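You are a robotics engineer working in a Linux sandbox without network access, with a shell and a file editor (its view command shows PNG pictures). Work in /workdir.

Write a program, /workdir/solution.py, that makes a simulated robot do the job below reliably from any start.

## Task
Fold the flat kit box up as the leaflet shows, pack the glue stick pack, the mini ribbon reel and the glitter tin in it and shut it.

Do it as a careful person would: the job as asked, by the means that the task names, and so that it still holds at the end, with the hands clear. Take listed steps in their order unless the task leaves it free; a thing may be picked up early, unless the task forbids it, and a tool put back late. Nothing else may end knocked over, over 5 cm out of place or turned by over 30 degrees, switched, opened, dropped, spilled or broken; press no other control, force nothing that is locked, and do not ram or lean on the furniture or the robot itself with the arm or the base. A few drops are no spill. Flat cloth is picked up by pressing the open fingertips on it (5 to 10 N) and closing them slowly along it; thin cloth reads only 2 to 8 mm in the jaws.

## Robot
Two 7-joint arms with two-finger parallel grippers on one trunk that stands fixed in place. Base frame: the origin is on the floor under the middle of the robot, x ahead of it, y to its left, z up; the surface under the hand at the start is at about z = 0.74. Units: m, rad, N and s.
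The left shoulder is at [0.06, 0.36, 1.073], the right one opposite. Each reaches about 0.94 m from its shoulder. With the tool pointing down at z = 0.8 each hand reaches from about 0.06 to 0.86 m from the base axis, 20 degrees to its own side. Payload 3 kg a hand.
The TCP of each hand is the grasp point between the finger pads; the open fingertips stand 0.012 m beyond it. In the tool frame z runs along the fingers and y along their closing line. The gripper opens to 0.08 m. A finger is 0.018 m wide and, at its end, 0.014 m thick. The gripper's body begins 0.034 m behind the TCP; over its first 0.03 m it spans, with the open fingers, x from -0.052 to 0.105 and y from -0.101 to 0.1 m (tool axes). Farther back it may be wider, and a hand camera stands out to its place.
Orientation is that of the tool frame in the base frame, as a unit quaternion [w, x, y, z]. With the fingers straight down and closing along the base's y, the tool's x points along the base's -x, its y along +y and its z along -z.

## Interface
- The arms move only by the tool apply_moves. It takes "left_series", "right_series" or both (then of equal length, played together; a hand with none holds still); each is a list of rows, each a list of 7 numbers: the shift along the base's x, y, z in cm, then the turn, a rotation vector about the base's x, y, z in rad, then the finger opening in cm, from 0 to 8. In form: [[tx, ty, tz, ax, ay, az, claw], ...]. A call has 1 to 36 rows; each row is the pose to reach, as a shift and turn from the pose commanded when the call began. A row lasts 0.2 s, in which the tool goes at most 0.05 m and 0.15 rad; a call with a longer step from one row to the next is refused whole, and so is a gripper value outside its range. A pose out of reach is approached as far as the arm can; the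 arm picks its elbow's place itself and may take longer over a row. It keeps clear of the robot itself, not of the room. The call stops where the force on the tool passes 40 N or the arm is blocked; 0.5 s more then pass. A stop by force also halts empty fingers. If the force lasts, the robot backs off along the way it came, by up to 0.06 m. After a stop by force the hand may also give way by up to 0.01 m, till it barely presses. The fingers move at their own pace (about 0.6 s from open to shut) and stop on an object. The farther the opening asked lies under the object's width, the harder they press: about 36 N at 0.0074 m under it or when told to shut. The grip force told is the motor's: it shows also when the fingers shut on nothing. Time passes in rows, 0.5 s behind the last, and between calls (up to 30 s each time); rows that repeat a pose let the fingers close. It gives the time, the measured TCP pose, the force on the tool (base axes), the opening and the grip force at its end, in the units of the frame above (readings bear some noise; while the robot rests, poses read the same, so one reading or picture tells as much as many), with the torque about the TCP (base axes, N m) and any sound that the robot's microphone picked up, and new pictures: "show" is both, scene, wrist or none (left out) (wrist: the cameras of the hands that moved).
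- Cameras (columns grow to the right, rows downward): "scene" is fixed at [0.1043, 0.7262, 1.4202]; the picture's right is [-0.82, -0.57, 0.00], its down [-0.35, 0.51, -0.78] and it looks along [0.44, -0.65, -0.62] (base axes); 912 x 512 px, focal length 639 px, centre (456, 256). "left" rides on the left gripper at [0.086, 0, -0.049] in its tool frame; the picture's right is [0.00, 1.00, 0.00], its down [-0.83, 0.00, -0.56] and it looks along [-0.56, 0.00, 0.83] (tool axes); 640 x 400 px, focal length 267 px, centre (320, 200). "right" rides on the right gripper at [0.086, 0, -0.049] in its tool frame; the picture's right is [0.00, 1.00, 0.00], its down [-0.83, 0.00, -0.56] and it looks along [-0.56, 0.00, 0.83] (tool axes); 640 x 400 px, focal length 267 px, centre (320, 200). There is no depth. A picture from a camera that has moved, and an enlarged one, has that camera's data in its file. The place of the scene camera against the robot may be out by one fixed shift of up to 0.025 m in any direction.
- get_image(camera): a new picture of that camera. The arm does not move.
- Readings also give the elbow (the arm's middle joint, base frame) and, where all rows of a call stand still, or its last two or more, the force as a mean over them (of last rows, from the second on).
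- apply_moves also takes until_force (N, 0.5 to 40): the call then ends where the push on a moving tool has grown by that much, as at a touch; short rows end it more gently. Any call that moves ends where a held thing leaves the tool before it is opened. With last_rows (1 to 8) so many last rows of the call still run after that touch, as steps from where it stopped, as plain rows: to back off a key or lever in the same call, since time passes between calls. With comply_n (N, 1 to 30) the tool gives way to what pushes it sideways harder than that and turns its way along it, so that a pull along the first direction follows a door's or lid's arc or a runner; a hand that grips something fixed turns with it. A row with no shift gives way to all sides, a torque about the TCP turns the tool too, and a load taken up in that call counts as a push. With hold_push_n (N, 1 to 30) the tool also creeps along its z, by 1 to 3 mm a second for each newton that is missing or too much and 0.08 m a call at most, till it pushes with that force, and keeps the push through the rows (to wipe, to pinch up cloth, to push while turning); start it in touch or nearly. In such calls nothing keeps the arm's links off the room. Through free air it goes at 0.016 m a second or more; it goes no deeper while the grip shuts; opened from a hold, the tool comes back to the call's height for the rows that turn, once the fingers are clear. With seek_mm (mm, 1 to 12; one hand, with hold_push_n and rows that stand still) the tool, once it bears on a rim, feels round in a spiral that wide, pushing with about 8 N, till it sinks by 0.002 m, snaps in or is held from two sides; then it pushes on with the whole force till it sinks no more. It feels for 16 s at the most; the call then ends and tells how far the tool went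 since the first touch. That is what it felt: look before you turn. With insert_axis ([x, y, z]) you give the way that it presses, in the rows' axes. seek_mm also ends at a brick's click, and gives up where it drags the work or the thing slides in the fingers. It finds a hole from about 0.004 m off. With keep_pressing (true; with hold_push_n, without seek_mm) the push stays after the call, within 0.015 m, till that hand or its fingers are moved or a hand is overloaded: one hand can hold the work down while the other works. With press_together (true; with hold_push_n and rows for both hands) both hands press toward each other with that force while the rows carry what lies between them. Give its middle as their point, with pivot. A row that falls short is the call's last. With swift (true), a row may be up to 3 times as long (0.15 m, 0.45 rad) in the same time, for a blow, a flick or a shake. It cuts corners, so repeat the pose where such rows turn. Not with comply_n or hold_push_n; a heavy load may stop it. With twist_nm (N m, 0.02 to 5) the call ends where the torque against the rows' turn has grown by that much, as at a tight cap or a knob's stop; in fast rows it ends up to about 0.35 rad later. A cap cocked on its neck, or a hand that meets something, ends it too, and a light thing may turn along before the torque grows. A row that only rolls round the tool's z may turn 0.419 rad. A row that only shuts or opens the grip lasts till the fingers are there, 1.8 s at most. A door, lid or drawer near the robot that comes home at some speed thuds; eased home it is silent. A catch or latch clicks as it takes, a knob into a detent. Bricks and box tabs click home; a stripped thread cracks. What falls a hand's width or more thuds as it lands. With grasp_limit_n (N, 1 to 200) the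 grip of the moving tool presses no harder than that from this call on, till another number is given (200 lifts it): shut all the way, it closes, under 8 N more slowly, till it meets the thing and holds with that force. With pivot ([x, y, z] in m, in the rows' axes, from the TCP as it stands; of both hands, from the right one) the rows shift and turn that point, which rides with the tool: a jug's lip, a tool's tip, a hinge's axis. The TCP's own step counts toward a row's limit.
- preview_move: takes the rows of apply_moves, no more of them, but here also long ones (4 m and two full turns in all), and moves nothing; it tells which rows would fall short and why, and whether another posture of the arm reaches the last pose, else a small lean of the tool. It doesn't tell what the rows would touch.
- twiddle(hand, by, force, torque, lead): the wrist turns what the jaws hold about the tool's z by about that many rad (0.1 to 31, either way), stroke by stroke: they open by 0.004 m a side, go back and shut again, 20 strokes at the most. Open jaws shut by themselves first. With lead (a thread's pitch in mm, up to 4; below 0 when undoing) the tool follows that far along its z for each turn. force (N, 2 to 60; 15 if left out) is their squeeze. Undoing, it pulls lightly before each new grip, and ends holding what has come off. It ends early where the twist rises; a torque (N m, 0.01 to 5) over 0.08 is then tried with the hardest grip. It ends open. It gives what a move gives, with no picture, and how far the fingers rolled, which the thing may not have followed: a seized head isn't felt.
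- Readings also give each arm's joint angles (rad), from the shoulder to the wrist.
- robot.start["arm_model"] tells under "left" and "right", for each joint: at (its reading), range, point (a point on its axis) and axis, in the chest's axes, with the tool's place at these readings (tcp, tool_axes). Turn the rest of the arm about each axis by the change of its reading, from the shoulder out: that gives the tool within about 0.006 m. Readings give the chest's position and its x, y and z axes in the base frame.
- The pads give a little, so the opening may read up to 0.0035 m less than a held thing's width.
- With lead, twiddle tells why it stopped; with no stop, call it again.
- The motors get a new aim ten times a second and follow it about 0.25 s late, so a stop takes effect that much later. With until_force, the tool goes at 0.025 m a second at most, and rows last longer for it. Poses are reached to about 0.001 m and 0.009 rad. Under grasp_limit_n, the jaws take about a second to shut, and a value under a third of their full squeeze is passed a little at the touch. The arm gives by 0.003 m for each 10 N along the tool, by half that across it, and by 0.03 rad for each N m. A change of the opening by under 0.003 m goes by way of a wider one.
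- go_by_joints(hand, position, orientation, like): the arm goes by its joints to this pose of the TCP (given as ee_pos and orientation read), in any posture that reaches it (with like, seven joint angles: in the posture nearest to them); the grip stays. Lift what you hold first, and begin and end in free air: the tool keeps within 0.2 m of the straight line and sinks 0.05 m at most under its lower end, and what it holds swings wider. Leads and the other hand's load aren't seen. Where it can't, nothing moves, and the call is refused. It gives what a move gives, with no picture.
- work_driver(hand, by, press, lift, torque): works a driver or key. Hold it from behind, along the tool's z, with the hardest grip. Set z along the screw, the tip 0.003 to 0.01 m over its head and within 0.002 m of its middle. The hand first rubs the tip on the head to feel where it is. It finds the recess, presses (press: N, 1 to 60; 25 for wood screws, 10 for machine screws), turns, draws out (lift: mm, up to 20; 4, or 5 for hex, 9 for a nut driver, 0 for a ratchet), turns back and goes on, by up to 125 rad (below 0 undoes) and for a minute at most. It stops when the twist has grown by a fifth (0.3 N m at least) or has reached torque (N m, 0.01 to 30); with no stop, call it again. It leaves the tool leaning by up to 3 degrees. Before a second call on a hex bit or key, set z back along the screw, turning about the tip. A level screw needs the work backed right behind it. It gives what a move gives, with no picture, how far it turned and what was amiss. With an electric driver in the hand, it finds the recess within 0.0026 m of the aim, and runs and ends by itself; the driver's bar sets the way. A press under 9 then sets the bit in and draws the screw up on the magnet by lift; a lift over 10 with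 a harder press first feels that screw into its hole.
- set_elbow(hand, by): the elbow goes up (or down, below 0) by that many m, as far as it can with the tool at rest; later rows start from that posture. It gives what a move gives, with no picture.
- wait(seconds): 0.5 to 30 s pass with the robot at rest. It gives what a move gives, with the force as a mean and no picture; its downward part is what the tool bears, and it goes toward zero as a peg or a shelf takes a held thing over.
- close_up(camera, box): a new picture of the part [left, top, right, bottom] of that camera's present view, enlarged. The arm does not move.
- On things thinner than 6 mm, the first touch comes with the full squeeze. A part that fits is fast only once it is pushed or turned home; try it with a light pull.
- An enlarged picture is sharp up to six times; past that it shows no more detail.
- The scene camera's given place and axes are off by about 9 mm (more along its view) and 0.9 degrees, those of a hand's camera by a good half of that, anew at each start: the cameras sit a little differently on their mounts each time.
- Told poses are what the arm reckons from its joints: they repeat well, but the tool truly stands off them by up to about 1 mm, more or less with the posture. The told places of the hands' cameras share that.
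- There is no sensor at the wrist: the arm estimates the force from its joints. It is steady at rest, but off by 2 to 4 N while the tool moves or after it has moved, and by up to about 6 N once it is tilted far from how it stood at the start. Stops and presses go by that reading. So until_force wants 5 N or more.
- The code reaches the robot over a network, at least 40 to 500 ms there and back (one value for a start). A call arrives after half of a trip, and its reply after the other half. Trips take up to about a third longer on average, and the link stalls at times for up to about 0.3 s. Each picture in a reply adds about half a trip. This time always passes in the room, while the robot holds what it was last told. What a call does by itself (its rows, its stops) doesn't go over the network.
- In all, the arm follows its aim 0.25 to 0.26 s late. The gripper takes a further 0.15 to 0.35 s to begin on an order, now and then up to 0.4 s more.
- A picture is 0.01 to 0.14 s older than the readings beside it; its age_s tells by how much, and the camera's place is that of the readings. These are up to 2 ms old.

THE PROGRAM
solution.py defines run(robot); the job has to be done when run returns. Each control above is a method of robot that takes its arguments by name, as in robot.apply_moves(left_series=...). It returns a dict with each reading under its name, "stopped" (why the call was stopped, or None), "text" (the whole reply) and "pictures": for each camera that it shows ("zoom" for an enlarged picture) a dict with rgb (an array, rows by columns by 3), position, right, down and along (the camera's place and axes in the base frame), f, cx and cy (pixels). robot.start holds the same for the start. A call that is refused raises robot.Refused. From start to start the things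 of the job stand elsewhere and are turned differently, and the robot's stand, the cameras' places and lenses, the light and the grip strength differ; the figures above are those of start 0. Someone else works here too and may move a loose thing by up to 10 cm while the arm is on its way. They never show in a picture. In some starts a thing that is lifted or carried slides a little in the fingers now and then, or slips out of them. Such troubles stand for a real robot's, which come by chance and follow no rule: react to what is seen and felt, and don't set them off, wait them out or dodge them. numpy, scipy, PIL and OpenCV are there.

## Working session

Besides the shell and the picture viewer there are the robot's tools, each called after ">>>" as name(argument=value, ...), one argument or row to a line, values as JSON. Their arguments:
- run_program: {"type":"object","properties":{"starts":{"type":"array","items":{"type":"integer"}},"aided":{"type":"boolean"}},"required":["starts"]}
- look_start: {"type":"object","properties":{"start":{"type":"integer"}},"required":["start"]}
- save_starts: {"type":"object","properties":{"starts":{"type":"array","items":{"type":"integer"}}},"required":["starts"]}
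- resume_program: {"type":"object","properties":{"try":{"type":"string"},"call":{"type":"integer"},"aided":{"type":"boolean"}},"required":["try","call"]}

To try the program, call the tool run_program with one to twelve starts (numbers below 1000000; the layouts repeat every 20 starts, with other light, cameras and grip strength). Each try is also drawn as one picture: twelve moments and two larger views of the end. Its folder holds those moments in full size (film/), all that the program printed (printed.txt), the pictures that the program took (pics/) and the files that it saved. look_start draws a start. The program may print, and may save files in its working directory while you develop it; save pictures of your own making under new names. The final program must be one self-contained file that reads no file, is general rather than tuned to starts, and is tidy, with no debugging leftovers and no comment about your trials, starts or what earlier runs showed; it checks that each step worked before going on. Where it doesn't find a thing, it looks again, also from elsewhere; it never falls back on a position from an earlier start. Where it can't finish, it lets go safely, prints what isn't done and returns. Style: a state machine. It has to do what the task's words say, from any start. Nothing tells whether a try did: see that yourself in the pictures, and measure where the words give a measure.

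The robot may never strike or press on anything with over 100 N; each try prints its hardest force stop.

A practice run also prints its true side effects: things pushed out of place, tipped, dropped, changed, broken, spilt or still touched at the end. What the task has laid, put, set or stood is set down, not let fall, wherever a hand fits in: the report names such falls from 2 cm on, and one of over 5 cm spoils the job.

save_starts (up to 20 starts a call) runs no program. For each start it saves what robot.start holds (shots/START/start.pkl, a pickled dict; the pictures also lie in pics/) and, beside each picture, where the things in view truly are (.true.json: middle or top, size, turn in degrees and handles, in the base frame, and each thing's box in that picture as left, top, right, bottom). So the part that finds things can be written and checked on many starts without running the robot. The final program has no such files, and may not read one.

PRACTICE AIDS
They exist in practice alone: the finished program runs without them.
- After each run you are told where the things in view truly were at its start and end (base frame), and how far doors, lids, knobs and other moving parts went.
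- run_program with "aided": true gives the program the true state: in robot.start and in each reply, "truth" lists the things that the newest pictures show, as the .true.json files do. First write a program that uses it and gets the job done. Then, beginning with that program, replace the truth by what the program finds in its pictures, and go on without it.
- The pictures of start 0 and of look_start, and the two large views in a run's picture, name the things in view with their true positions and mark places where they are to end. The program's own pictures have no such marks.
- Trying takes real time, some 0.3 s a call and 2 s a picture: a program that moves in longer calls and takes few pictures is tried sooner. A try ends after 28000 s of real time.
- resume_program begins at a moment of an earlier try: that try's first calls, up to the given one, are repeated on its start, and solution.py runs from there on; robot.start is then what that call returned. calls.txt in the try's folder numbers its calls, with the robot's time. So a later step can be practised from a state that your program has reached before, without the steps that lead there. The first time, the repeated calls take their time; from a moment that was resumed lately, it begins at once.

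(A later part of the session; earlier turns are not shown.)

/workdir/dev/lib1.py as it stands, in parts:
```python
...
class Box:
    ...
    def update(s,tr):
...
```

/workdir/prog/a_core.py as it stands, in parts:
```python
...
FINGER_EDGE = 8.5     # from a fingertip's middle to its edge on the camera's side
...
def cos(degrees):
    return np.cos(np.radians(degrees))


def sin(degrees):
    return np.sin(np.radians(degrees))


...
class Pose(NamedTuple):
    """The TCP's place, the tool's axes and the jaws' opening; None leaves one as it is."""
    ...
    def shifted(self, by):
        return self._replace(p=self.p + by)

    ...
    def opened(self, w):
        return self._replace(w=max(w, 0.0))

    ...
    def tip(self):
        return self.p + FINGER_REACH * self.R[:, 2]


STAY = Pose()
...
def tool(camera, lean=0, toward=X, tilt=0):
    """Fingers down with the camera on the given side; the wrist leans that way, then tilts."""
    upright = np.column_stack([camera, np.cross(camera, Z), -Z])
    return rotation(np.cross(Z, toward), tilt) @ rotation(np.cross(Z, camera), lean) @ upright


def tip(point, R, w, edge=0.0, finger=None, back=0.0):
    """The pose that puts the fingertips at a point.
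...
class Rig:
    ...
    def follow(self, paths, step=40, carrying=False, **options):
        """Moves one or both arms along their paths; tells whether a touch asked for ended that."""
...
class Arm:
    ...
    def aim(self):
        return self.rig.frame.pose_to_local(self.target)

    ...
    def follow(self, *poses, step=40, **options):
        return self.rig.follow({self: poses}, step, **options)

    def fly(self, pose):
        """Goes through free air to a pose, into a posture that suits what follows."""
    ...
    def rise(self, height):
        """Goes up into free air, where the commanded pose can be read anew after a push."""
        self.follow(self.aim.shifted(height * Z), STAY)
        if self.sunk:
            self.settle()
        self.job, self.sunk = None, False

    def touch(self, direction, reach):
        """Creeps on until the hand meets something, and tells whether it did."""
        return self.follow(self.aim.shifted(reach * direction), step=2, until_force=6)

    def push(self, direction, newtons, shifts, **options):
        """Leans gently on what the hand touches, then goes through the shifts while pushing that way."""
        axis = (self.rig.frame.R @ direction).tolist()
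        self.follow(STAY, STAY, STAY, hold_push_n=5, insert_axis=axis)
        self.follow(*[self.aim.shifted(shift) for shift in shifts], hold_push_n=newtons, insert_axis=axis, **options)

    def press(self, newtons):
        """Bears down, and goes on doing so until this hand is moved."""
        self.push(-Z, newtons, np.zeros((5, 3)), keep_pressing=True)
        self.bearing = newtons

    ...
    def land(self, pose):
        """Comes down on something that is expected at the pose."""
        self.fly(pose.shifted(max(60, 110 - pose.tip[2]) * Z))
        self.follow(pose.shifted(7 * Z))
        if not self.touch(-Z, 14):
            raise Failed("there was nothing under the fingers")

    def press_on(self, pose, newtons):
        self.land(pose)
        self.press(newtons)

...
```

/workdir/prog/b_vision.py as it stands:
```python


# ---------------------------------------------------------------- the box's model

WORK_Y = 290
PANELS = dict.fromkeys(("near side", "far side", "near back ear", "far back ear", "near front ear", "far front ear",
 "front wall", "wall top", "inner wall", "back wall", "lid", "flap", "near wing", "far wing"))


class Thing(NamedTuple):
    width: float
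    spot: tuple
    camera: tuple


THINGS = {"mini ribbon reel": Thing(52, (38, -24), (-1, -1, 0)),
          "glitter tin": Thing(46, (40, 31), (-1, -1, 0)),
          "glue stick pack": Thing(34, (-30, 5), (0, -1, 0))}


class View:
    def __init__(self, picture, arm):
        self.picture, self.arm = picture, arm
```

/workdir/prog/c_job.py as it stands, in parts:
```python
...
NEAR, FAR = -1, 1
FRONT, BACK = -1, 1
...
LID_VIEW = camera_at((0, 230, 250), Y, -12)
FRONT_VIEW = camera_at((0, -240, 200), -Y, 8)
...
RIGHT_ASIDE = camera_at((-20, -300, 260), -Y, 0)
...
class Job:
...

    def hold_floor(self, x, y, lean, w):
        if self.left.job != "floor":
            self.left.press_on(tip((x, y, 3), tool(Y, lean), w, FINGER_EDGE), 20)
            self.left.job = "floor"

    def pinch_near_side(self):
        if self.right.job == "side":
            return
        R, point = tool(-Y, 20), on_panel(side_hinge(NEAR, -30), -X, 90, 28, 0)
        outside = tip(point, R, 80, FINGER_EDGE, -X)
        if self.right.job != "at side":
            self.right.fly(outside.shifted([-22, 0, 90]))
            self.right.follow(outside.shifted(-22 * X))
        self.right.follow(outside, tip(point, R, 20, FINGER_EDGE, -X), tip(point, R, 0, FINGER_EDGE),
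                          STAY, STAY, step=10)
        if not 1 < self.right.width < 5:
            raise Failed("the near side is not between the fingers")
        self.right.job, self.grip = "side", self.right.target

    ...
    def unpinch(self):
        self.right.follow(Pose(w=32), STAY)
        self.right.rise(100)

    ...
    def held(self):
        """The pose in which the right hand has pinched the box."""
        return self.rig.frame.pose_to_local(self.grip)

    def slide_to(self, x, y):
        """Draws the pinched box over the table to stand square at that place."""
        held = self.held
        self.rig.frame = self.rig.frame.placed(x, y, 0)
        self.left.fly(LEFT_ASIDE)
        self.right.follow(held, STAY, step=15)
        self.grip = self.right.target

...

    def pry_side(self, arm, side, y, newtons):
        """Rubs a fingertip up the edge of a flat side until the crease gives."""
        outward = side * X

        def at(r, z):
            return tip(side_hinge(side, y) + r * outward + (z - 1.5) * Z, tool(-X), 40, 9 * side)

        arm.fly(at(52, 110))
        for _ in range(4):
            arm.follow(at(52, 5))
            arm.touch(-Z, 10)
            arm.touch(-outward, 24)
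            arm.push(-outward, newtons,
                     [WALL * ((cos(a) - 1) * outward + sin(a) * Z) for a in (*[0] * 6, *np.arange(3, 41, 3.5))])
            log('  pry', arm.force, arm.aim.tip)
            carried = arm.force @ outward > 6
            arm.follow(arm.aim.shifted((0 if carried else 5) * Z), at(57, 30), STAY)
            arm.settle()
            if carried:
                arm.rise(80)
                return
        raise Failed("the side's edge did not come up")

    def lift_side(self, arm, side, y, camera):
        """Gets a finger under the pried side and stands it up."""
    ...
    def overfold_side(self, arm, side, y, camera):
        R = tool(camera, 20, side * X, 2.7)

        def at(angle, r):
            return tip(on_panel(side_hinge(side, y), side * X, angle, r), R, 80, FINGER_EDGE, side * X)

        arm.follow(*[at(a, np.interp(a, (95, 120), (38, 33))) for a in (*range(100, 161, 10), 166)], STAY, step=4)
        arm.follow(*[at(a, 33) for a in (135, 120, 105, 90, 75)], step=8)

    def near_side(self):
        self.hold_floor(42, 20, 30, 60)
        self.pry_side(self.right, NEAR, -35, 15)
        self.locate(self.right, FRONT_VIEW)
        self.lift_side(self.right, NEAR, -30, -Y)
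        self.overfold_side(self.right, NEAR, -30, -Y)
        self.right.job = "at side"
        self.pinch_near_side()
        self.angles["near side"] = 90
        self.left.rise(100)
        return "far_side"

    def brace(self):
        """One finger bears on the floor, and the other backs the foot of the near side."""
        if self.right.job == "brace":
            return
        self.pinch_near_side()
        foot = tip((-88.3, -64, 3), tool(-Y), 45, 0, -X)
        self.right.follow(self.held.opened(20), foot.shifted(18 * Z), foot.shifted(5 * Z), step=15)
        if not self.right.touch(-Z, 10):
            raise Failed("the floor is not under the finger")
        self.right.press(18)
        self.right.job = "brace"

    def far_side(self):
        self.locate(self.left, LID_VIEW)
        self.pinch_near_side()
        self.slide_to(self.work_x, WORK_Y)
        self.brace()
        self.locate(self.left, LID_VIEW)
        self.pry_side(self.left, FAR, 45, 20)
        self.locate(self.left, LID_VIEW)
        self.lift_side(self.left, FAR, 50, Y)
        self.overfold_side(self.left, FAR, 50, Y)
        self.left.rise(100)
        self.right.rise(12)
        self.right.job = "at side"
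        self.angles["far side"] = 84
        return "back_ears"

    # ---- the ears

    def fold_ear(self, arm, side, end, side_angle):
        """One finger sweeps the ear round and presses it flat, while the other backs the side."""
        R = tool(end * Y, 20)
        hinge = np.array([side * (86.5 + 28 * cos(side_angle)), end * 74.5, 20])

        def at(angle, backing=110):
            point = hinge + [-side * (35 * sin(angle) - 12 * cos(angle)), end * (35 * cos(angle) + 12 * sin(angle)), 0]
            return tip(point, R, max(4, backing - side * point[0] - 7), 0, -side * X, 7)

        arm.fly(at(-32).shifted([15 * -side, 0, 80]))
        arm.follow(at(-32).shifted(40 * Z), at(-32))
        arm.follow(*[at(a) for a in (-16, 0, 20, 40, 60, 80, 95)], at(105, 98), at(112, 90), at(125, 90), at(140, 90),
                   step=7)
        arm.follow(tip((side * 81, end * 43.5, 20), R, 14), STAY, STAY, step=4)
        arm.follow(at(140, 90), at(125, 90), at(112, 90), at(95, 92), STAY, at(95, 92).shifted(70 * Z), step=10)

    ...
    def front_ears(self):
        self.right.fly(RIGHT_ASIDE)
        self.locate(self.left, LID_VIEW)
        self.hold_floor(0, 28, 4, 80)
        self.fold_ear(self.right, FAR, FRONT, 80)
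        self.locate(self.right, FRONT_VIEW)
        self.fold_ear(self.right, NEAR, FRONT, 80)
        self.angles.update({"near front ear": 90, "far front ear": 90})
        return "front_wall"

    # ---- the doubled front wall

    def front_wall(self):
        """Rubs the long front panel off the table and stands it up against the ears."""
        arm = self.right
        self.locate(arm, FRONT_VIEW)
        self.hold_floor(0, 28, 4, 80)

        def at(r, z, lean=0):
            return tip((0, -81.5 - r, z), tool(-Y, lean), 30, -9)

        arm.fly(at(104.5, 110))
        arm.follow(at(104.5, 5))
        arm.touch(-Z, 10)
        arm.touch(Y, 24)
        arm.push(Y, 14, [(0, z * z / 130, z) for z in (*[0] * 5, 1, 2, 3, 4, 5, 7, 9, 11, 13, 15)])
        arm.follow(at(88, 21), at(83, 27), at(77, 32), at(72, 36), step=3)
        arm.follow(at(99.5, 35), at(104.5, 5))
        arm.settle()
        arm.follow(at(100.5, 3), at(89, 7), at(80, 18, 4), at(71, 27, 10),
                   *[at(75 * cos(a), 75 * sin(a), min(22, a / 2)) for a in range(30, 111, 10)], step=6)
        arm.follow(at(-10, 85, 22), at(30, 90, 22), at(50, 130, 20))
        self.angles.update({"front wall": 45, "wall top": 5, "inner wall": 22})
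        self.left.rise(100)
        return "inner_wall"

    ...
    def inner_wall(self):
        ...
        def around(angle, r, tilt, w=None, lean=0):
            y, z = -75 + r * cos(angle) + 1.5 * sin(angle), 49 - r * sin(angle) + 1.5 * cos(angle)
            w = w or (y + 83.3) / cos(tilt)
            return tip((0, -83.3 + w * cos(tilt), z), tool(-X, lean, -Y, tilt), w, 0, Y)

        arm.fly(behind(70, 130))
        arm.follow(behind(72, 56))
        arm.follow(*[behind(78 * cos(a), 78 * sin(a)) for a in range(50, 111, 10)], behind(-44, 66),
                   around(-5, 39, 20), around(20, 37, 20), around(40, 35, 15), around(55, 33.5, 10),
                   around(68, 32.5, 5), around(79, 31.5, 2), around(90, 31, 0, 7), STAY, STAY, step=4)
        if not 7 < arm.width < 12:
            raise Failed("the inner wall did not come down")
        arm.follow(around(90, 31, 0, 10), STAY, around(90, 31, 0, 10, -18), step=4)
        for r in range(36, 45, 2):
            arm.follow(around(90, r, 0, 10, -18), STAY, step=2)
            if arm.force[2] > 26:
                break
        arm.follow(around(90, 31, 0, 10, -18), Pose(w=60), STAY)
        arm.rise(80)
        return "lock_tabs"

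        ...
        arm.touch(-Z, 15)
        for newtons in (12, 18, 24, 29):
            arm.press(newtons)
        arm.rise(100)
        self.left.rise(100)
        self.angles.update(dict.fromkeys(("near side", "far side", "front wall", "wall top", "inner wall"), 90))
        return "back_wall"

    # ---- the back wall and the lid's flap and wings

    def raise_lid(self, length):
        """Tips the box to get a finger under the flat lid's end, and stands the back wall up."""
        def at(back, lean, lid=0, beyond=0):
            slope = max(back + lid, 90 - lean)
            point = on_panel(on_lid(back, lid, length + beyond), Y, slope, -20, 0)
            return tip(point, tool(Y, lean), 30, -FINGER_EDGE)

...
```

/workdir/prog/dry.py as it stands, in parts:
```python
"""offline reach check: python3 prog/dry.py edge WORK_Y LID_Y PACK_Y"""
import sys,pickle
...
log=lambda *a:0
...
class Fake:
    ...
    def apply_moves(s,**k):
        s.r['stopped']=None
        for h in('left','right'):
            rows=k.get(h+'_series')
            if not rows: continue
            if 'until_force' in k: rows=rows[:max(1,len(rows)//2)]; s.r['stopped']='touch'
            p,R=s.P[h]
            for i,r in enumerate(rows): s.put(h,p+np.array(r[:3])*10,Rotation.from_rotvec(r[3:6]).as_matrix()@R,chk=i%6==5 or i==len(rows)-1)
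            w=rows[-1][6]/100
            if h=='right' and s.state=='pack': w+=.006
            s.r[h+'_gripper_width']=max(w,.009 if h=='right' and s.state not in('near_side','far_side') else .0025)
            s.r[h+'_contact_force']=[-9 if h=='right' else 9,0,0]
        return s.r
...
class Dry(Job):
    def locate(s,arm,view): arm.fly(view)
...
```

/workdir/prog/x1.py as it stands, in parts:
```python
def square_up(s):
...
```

```bash
cd /workdir; sed -n 154,182p dev/lib2.py; for d in $(grep -l "front2(g,b" runs/0[45]*/solution.py | xargs -n1 dirname); do n=$(sed -n '/^def main/,$p' $d/solution.py | grep -c front2); [ $n -gt 0 ] && echo $d; done; sed -n 143,180p runs/071_start1/calls.txt | tr '\n' ';'
```

```text
def earhold(g,b,h='left',lean=22):
    R=tool(Y,lean); P=lambda z,w: b.pose((0,78.5,z),R,(2,0,12),w)
    fly(g,h,P(130,80)); g.play({h:[P(56,80)]})
    touch(g,b,h,.014); sh(g,b,h,'eartouch',(2,0,12)); z=tipb(g,b,h,(2,0,12))[2]
    g.play({h:[q for k in range(5) for q in (P(z-2+(38.5-z)*k/4,80-5.5*k),(None,))]}); sh(g,b,h,'ear',(2,0,12)); st(g,'',(h,))
    g.play({h:[(None,)]*5},hold_push_n=14,keep_pressing=True,insert_axis=[0,0,-1]); sh(g,b,h,'hold',(2,0,12)); st(g,'',(h,))
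def front2(g,b,h='right',ln=-18,zh=49):
    def A(r,z,t,w): return b.pose((0,-81.5-r,z),tool(-X,0,-Y,t),(0,w/2+12,12),w)
    def B(th,d,t,w=None,l=0):
        c,s=cs(th-180); y=-75+d*c+1.5*s; z=zh-d*s+1.5*c
        w=(y+83.3)/cs(t)[0] if w is None else w
        return b.pose((0,-83.3+w*cs(t)[0],z),tool(-X,l,-Y,t),(0,w/2,12),w)
    fly(g,h,A(70,130,20,50))
    g.play({h:[A(72,56,20,50)]})
    def go(*grp,step=.004):
        for k in range(3):
            g.play({h:list(grp)},step=step)
            if 'left the tool' not in str(g.last['stopped']): break
        sh(g,b,h,'p'); st(g,'',(h,))
        if g.last['stopped']: raise Abort()
        print(*[n for n in g.last['text'].split('\n') if 'lick' in n or 'sound' in n])
    go(*[A(78*cs(a)[0],78*cs(a)[1],20,50) for a in (50,60,70,80,90,100,110)],A(-44,66,20,50),B(175,39,20),B(200,37,20))
    go(B(220,35,15)); go(B(235,33.5,10)); go(B(248,32.5,5)); go(B(259,31.5,2)); go(B(270,31,0,7),(None,),(None,))
    go(B(270,31,0,10),(None,),B(270,31,0,10,ln))
    for d in (36,38,40,42,44):
        go(B(270,d,0,10,ln),(None,),step=.002)
        if g.F(h)[2]>26: break
    g.play({h:[B(270,31,0,10,ln),(None,None,.06),(None,)]}); st(g,'open',(h,)); up(g,h,.08); st(g,'up',(h,))

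runs/040_start1
runs/041_start1
runs/043_start1
runs/046_start1
143 289.8 s apply_moves;144 291.3 s go_by_joints;145 293.7 s apply_moves;146 296.8 s go_by_joints;147 296.9 s get_image;148 299.5 s go_by_joints;149 300.6 s apply_moves;150 302.6 s apply_moves;151 305.3 s apply_moves;152 306.6 s apply_moves;153 308.3 s apply_moves;154 310.7 s go_by_joints;155 312.0 s apply_moves;156 313.1 s apply_moves;157 321.0 s apply_moves;158 325.2 s apply_moves;159 326.9 s apply_moves;160 328.4 s apply_moves;161 329.5 s apply_moves;162 330.6 s apply_moves;163 331.7 s apply_moves;164 332.8 s apply_moves;165 334.7 s apply_moves;166 336.0 s apply_moves;167 338.1 s apply_moves;168 340.1 s apply_moves;169 341.4 s apply_moves;170 343.1 s apply_moves;171 344.4 s apply_moves;172 346.1 s apply_moves;173 347.4 s apply_moves;174 349.1 s apply_moves;175 350.5 s apply_moves;176 352.3 s apply_moves;177 353.6 s apply_moves;178 353.8 s get_image;
```

View /workdir/runs/071_start1/film.png

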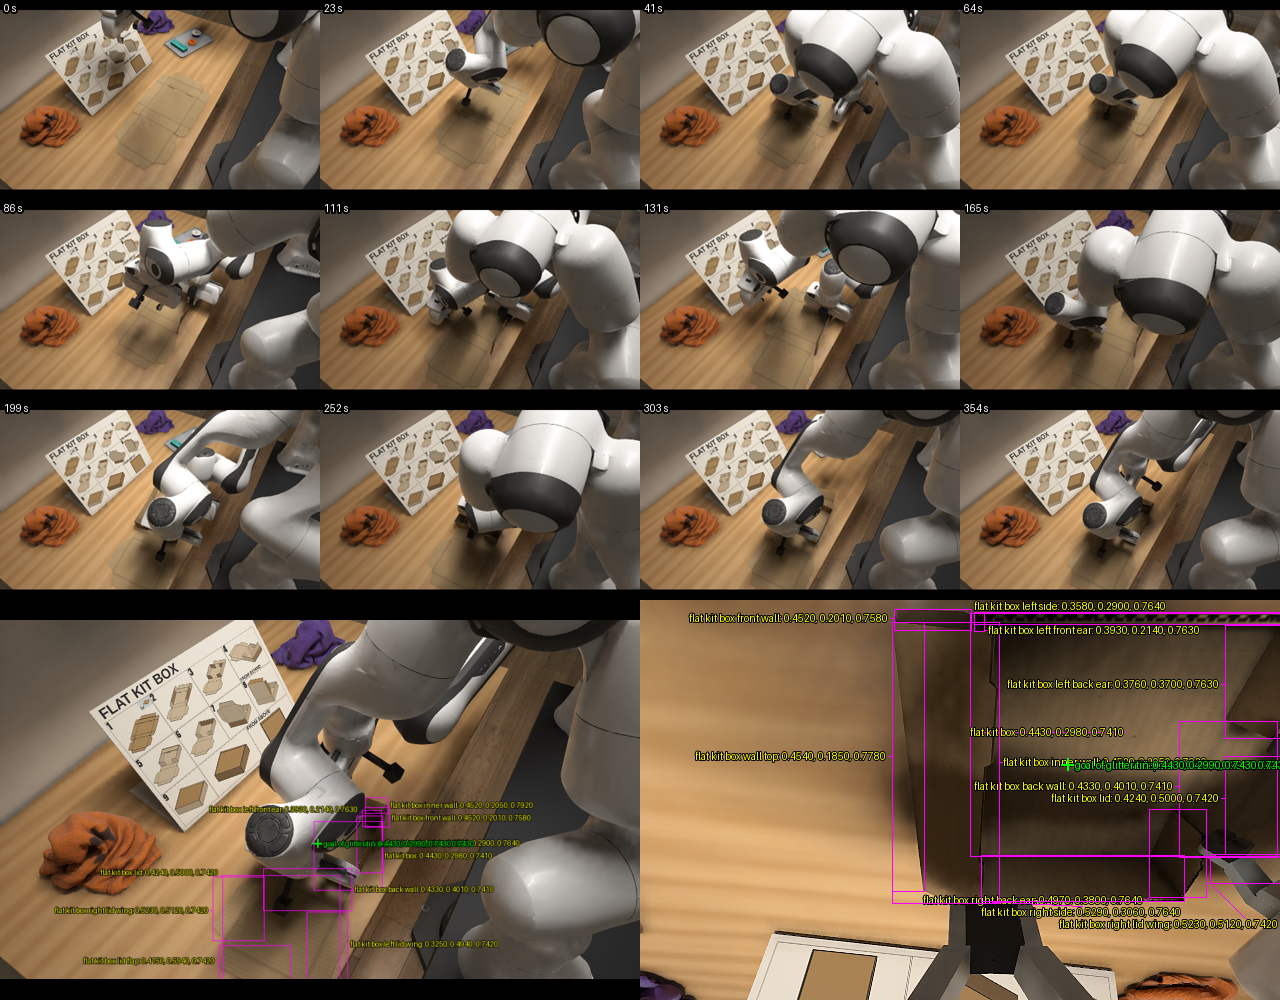

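```bash
cd /workdir; sed -n '/^def main/,$p' runs/046_start1/solution.py | cut -c1-200; sed -n '/^def front2/,/^def /p' runs/046_start1/solution.py | tail -12 | cut -c1-160;  grep -v '^fly' runs/046_start1/log.txt | sed -E 's/ (B|Lid|lw|rw|fl)=-?[01]\b//g; s/\[ +/[/g; s/ +/ /g; s/## \[[^]]*\]/##/' | grep -v '^ *$' | awk '/^##/{printf " %s",$0;next}{printf "\n%s",$0}END{print ""}' | tail -28 | cut -c1-170
```

```text
def main(robot):
    g=Rig(robot); b=getbox(g); h='right'
    P=lambda r,z,lean=0: b.pose((0,-81.5-r,z),tool(-Y,lean),(-9,0,12),30)
    g.play({h:[P(-10,85,22),P(30,90,22),P(50,130,20)]}); st(g,'rest',(h,'left'))
    up(g,'left',.09); b=getbox(g)
    earhold(g,b)
    b=getbox(g)
    front2(g,b)
    up(g,'left',.09); st(g,'end',('left','right'))
    look(g,'scene',b.P(0,-20,20),.15,'end'); look(g,'right',b.P(0,-70,20),.12,'end')
        a=unit(pts[4]-pts[0]); up=unit(np.array([0,0,1.])-a*a[2]); e=pts[3]-pts[0]
        return np.arctan2(s.side*e@np.cross(up,a),e@up)
    def ik(s,p,R,swivel=10):
        d=p-s.pt[0]; az=np.arctan2(d[1],d[0]); yaw=np.arctan2(-R[1,1]*0-R[0,1],R[1,1])
        j7=s.side*(yaw-az); j7=(j7-s.lim[6].mean()+np.pi)%(2*np.pi)-np.pi+s.lim[6].mean()
        q0=np.clip([-s.side*az,.4,0,2.1,0,.7,j7],s.lim[:,0]+.16,s.lim[:,1]-.16)
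        def res(q):
            pp,RR,pts=s.fk(q)
            return np.r_[(pp-p)*100,Rot.from_matrix(RR@R.T).as_rotvec()*20,(s.swivel(pts)-np.radians(swivel))*.5,.03*(q-q0)]
        r=least_squares(res,q0,bounds=(s.lim[:,0]+.15,s.lim[:,1]-.15),max_nfev=60)
        return r.x,np.linalg.norm(r.fun[:6])
def Rquat(R):
 ## 6 rest t0 L=75 R=78 lf=91 rf=91 lb=88 rb=91 F=45 T=5 I=22
eartouch l [0.7 78.7 48.8] e [0. 0. 0.] F [2. 0.3 2.6] w 80.0 0.1
ear l [-0.2 78.4 39. ] e [-0.3 -0.1 2.5] F [-1.1 0.9 10.4] w 56.9 0.1 ## 16 t0 L=88 R=87 lf=91 rf=90 lb=89 rb=92 F=44 T=5 I=22
hold l [-0.1 78.3 38. ] e [0. 0. 0.] F [0.2 1.1 12.5] w 56.6 0.1 ## 18 t0 L=89 R=88 lf=91 rf=90 lb=89 rb=91 F=44 T=5 I=22
p r [0.9 -60.5 31.7] e [0.8 1. 1.9] F [1. -0.1 5.7] w 47.1 0.6 ## 27 t0 L=90 R=89 lf=93 rf=92 lb=89 rb=92 F=91 T=53 I=55
p r [0.7 -63.6 24.7] e [0.7 1.6 1.9] F [0. 1.5 5.2] w 37.4 1.0 ## 29 t0 L=90 R=89 lf=91 rf=91 lb=90 rb=93 F=90 T=67 I=62
NOTE ['stopped in row 1 (right hand): the held thing left the tool; the commanded pose is now the measured one']
p r [0.1 -68.4 20.8] e [0.2 0.6 0.9] F [-0.3 1.8 4.7] w 35.1 5.5 ## 32 t0 L=90 R=89 lf=89 rf=89 lb=90 rb=93 F=85 T=73 I=64
NOTE ['stopped in row 1 (right hand): the held thing left the tool; the commanded pose is now the measured one']
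p r [0. -71.3 19. ] e [-0. 1.1 0.6] F [-0.5 4.6 1.1] w 22.6 1.8 ## 35 t0 L=91 R=90 lf=90 rf=90 lb=92 rb=95 F=88 T=73 I=86
p r [0.3 -74.2 18.1] e [0.2 1.2 0. ] F [-0.3 4.9 -0.3] w 16.1 1.9 ## 37 t0 L=91 R=90 lf=90 rf=90 lb=91 rb=94 F=89 T=73 I=95
p r [0.3 -79.8 18. ] e [0.3 -0. 0. ] F [-1.3 4.6 -0.1] w 9.0 25.7 ## 39 t0 L=91 R=90 lf=90 rf=90 lb=88 rb=90 F=90 T=69 I=111
p r [0.3 -79.3 18.3] e [0.2 -1. 0.3] F [-2.5 -2.2 2.7] w 10.1 3.7 ## 41 t0 L=91 R=90 lf=90 rf=90 lb=88 rb=90 F=90 T=69 I=110
p r [0.5 -79.6 14.1] e [0.4 -1.3 1.1] F [-1. -0.7 5.4] w 9.9 2.9 ## 43 t0 L=91 R=90 lf=90 rf=90 lb=87 rb=90 F=90 T=70 I=108
p r [0.3 -79.6 12.4] e [0.2 -1.3 1.4] F [-0.9 -1.5 5.8] w 9.9 3.1 ## 45 t0 L=91 R=90 lf=90 rf=90 lb=87 rb=90 F=90 T=70 I=109
p r [0.5 -79.3 11.8] e [0.4 -1. 2.8] F [-1.1 -2. 9.9] w 10.0 3.6 ## 47 t0 L=92 R=91 lf=90 rf=90 lb=87 rb=90 F=90 T=71 I=108
p r [0.9 -79.2 10.6] e [0.7 -0.9 3.7] F [-2.8 -4.6 12.1] w 10.1 3.7 ## 49 t0 L=92 R=91 lf=90 rf=90 lb=87 rb=90 F=90 T=71 I=108
p r [1. -79.1 10.1] e [0.8 -0.8 5.2] F [-4.1 -6.9 16.4] w 10.3 4.5 ## 51 t0 L=92 R=91 lf=90 rf=90 lb=87 rb=90 F=90 T=74 I=105 ## 53 open t0 L=92 R=91 lf=90 rf=90 lb=88 rb
```

```bash
cd /workdir; grep -v '^fly' runs/046_start1/log.txt | tail -7 | cut -c1-150; for r in 047 048; do ls runs | grep ^$r; sed -n '/^def main/,$p' runs/${r}_start1/solution.py | cut -c1-200 | head -14;  grep -v '^fly' runs/${r}_start1/log.txt | sed -E 's/ (B|Lid|lw|rw|fl)=-?[01]\b//g; s/\[ +/[/g; s/ +/ /g; s/## \[[^]]*\]/##/' | grep -v '^ *$' | awk '/^##/{printf " %s",$0;next}{printf "\n%s",$0}END{print ""}' | head -10 | cut -c1-190; done
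```

```text
## 51  t0 L=92 R=91 lf=90 rf=90 lb=87 rb=90 F=90 T=74 I=105 B=0 Lid=-0 lw=1 rw=0 fl=0

## 53 open t0 L=92 R=91 lf=90 rf=90 lb=88 rb=91 F=90 T=74 I=105 B=0 Lid=-0 lw=1 rw=0 fl=0
## 55 up t0 L=92 R=91 lf=90 rf=90 lb=88 rb=91 F=90 T=74 I=105 B=0 Lid=-0 lw=1 rw=0
## 58 end t0 L=88 R=90 lf=90 rf=90 lb=87 rb=91 F=90 T=73 I=105 B=0 Lid=-0
## 60 end t0 L=88 R=90 lf=90 rf=90 lb=87 rb=91 F=90 T=73 I=105 B=0 Lid=-0
## 61 end t0 L=88 R=90 lf=90 rf=90 lb=87 rb=91 F=90 T=73 I=105 B=0 Lid=-0
047_start1
def main(robot):
    g=Rig(robot); b=getbox(g); h='right'; g.cmd['left'][2]=.058
    P=lambda z: b.pose((0,-76,z),tool(-X,0),(0,0,12),0)
    g.play({h:[P(90),(None,),(None,),P(57)]}); touch(g,b,h); sh(g,b,h,'touch')
    for n in (12,18,24,30):
        g.play({h:[(None,)]*5},hold_push_n=n,insert_axis=[0,0,-1],keep_pressing=True); sh(g,b,h,'p'); st(g,'',(h,)); print([l for l in g.last['text'].split('\n') if not l.startswith(('time','left','ri
    up(g,h,.08); st(g,'up',(h,)); up(g,'left',.09); st(g,'up',('left','right'))
    look(g,'scene',b.P(0,-20,20),.15,'end'); look(g,'right',b.P(0,-70,20),.12,'end'); look(g,'left',b.P(0,-70,20),.12,'end')

touch r [-0.1 -75.5 50.8] e [0. 0. 0.] F [-0.8 -1.1 1.4] w 0.0 30.6
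NOTE ['heard: click, click']
p r [-0.2 -74.2 49.8] e [0. 0. 0.] F [-3.2 -1.7 10.8] w 0.0 30.8 heard: click, click ## 7 t0 L=92 R=91 lf=90 lb=88 rb=91 F=90 T=80 I=99
['heard: click, click']
p r [-0.2 -74. 49.6] e [0. 0. 0.] F [-4.5 -3.2 19.4] w 0.0 30.6 ## 9 t0 L=92 R=91 lf=90 lb=88 rb=91 F=91 T=80 I=99
[]
p r [-0. -73.8 48.8] e [0. 0. 0.] F [-5.1 -3.5 24.1] w 0.0 30.5 ## 11 t0 L=92 R=91 lf=91 lb=88 rb=91 F=91 T=88 I=91
[]
p r [-0.1 -73.6 48.3] e [0. 0. 0.] F [-6.6 -5.2 29.9] w 0.0 30.5 ## 13 t0 L=92 R=91 lf=91 lb=88 rb=91 F=91 T=94 I=86
048_start1
def main(robot):
    g=Rig(robot); b=getbox(g); g.cmd['left'][2]=.058
    anchor(g,b); b=getbox(g)
    backwall(g,b)
    look(g,'scene',b.P(0,120,60),.3,'B')
    b=getbox(g)
    tuck(g,b,'left',(0,279),(0,1),37,-X,52)
    look(g,'scene',b.P(0,120,60),.3,'flap')

anchor r [-0. -77.6 19.5] e [-0. 0.4 -0.5] F [-1. -0.4 0.6] w 9.4 38.8
tilted r [0.1 -81.3 20.1] e [0.1 -0.1 -0.3] F [-0.2 0.5 0.5] w 9.2 39.0 ## 13 t6 L=91 R=91 lf=90 rf=90 lb=88 rb=91 F=90 T=93 I=87 B=-2
p l [0.1 311.7 19.5] e [0. 1.6 0.3] F [0.2 2.8 -0.1] w 30.2 0.1 ## 15 t6 L=91 R=91 lf=90 rf=90 rb=91 F=90 T=93 I=88
p r [-0.2 -80.6 19.5] e [-0.3 -1.8 -0.5] F [-0.4 -1.3 -0.8] w 9.2 39.4 ## 17 t0 L=91 R=91 lf=90 rf=90 rb=91 F=90 T=93 I=88 Lid=5
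p l [-0.3 287.1 79.6] e [-0.3 0.6 0.5] F [3. 3.3 0.4] w 30.2 0.2 ## 20 t0 L=91 R=91 lf=90 rf=90 rb=91 F=90 T=93 I=88 Lid=14 fl=2
p l [-0.4 88.8 209.7] e [-0.5 -0.2 -0.3] F [2.6 1.7 -0.5] w 30.2 0.4 ## 22 t0 L=91 R=91 lf=90 rf=90 F=90 T=93 I=88 B=70 Lid=24 fl=2
p l [-1.1 296.5 142.1] e [-1.1 0.2 0.6] F [1.5 0.7 -0.2] w 30.2 0.0 ## 24 t0 L=91 R=91 lf=90 rf=90 lb=88 rb=91 F=90 T=93 I=88 Lid=9 fl=2 ## 26 B t0 L=91 R=91 lf=90 rb=91 F=90 T=93 I=88 B=26 
down l [0.1 295.1 21.8] e [0.1 -0.2 0.2] F [1.2 -0.2 0.2] w 54.2 0.0 ## 33 t0 L=91 R=91 lf=90 rb=91 F=90 T=93 I=88 B=5 Lid=4
p l [0.2 292.6 15.9] e [0.1 1.3 1.1] F [1.7 4.9 1.7] w 42.8 1.9 ## 35 t0 L=91 R=91 lf=90 rb=91 F=90 T=93 I=88 Lid=6 fl=17
```

```bash
cd /workdir; python3 - <<'EOF'
s=open('prog/a_core.py').read()
s=s.replace('''    def push(self, direction''','''    def graze(self):
        """Comes down till the fingertips just touch the table; the first touch bounces a little."""
        if self.touch(-Z, 10):
            self.follow(self.aim.shifted(-4 * Z), step=0.4, until_force=5)

    def push(self, direction''')
s=s.replace('''        self.follow(*[self.aim.shifted(shift) for shift in shifts], hold_push_n''','''        self.follow(*[self.aim.shifted(shift) for shift in shifts], hold_push_n''')
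open('prog/a_core.py','w').write(s)

s=open('prog/c_job.py').read()
def sub(a,b,new):
    global s
    i=s.index(a); j=s.index(b,i); s=s[:i]+new+s[j:]
sub('    def hold_floor','    def pinch_near_side','''    def hold_floor(self, arm, x, y, lean, w):
        if arm.job != "floor":
            arm.press_on(tip((x, y, 3), tool(np.sign(y) * Y, lean), w, FINGER_EDGE), 20)
            arm.job = "floor"

''')
s=s.replace("self.hold_floor(42","self.hold_floor(self.left, 42").replace("self.hold_floor(0, 28","self.hold_floor(self.left, 0, 28")
s=s.replace('''            arm.follow(at(52, 5))
            arm.touch(-Z, 10)
''','''            arm.follow(at(52, 6))
            arm.graze()
            log('  graze', arm.aim.tip[2])
''').replace('''        arm.follow(at(104.5, 5))
        arm.touch(-Z, 10)
''','''        arm.follow(at(104.5, 6))
        arm.graze()
''')
s=s.replace("def pry_side(self, arm, side, y, newtons)","def pry_side(self, arm, side, y, w, newtons)").replace("tool(-X), 40, 9 * side)","tool(-X), w, 9 * side)")
s=s.replace("NEAR, -35, 15)","NEAR, -35, 40, 15)").replace("FAR, 45, 20)","FAR, 25, 80, 18)")
s=s.replace("for a in (*range(100, 161, 10), 166)]","for a in (*range(100, 151, 10), 159)]")
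sub('    def brace','    def far_side','''    def brace(self):
        """One finger bears on the floor, and the other backs the foot of the near side."""
        if self.right.job == "brace":
            return

        def at(w, z):
            return tip((-44, -64, z), tool(-Y), w, 0, X)

        if self.right.job == "side":
            self.right.follow(self.held.opened(30), at(66, 30), at(66, 8), step=15)
            self.right.touch(-Z, 10)
        else:
            self.right.land(at(66, 3))
        self.right.follow(STAY, STAY, STAY, hold_push_n=5, insert_axis=[0, 0, -1])
        self.right.follow(STAY, *[at(w, 3) for w in (62, 58, 54, 50, 46, 44)], STAY, hold_push_n=12, insert_axis=[0, 0, -1])
        self.right.press(20)
        self.right.job = "brace"

''')
sub('    def far_side','    # ---- the ears','''    def square_up(self, x, y, pinch):
        """Draws the box to that place, unless it stands there already."""
        frame = self.rig.frame
        if np.hypot(frame.origin[0] - x, frame.origin[1] - y) > 10 or abs(frame.yaw) > 2.5:
            pinch()
            self.slide_to(x, y)

    def far_side(self):
        self.locate(self.left, LID_VIEW)
        self.square_up(self.work_x, WORK_Y, self.pinch_near_side)
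        self.brace()
        self.locate(self.left, LID_VIEW)
        self.pry_side(self.left, FAR, 25, 80, 18)
        self.locate(self.left, LID_VIEW)
        self.lift_side(self.left, FAR, 50, Y)
        self.overfold_side(self.left, FAR, 50, Y)
        self.left.rise(100)
        self.angles["far side"] = 75
        self.locate(self.left, LID_VIEW)
        self.right.follow(Pose(w=66))
        self.right.rise(80)
        self.angles["near side"] = 75
        return "back_ears"

''')
sub('    def fold_ear','    # ---- the doubled','''    def fold_ear(self, arm, side, end):
        """One finger sweeps the ear round and presses it flat, while the other backs the side."""
        hinge = np.array([side * 91.5, end * 74.5, 20])

        def at(angle, backing=110):
            R = tool(end * Y, np.interp(angle, (-22, 40), (32, 20)) if side == NEAR else 20)
            point = hinge + [-side * (35 * sin(angle) - 12 * cos(angle)), end * (35 * cos(angle) + 12 * sin(angle)), 0]
            return tip(point, R, max(4, backing - side * point[0] - 7), 0, -side * X, 7)

        arm.fly(at(-26).shifted([-15 * side, 30 * end, 75]))
        arm.follow(at(-26).shifted(36 * Z), at(-26))
        arm.follow(*[at(a) for a in (-12, 0, 20, 40, 60, 80, 95)], at(105, 98), at(112, 90), at(125, 90),
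                   at(140, 90), step=7)
        arm.follow(tip((side * 81, end * 43.5, 20), tool(end * Y, 20), 14), STAY, STAY, step=4)
        arm.follow(at(140, 90), at(125, 90), at(112, 90), at(95, 92), STAY, at(95, 92).shifted(70 * Z), step=10)

    def back_ears(self):
        self.locate(self.left, LID_VIEW)
        self.square_up(self.work_x, WORK_Y, self.pinch_near_side)
        if self.right.job == "side":
            self.unpinch()
        self.hold_floor(self.right, 0, -28, 4, 80)
        self.locate(self.left, LID_VIEW)
        self.fold_ear(self.left, FAR, BACK)
        self.angles["far back ear"] = 89
        self.locate(self.left, LID_VIEW)
        self.fold_ear(self.left, NEAR, BACK)
        self.angles["near back ear"] = 89
        self.locate(self.left, LID_VIEW)
        self.right.rise(80)
        return "front_ears"

    def front_ears(self):
        self.right.fly(RIGHT_ASIDE)
        self.locate(self.left, LID_VIEW)
        self.hold_floor(self.left, 0, 28, 4, 80)
        self.fold_ear(self.right, FAR, FRONT)
        self.angles["far front ear"] = 89
        self.locate(self.right, FRONT_VIEW)
        self.fold_ear(self.right, NEAR, FRONT)
        self.angles["near front ear"] = 89
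        return "front_wall"

''')
sub('        for r in range(36, 45, 2):','    # ---- the back wall','''        arm.follow(around(90, 36, 0, 10, -18), step=2)
        for newtons in (14, 21, 28):
            arm.press(newtons)
            log('  palm', arm.aim.tip, arm.force)
        arm.rise(16)
        arm.follow(Pose(w=60), STAY)
        arm.rise(55)
        return "lock_tabs"

    def lock_tabs(self):
        arm, on_top = self.right, tip((0, -76, 51), tool(-X), 0)
        arm.follow(on_top.shifted(25 * Z), STAY, STAY, on_top.shifted(6 * Z))
        arm.touch(-Z, 15)
        for newtons in (14, 22, 29):
            arm.press(newtons)
        log('  top', arm.aim.tip, arm.force)
        arm.rise(30)
        arm.follow(arm.aim.shifted([0, -130, 50]))
        self.left.rise(100)
        self.angles.update(dict.fromkeys(("near side", "far side", "front wall", "wall top", "inner wall"), 90))
        return "back_wall"

''')
open('prog/c_job.py','w').write(s)
s=open('prog/dry.py').read()
s=s.replace("('near_side','far_side')","('near_side','far_side','back_ears')")
open('prog/dry.py','w').write(s)
EOF
python3 prog/dry.py done 1 14 8; prog/mk
```

```text
1 (463, 198, -1) back_ears/l:e0,m0.13@4,el2.27 near_wing/l:e0,m0.11@4,el2.64 far_wing/r:e0,m0.05@7,el1.71
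14 (627, 156, 0) far_wing/r:e0,m0.05@7,el1.74
8 (389, 140, -34) near_side/r:e0,m0.05@7,el2.04 back_ears/l:e0,m0.13@4,el2.27 near_wing/l:e0,m0.11@4,el2.64 far_wing/r:e0,m0.05@7,el1.71
```

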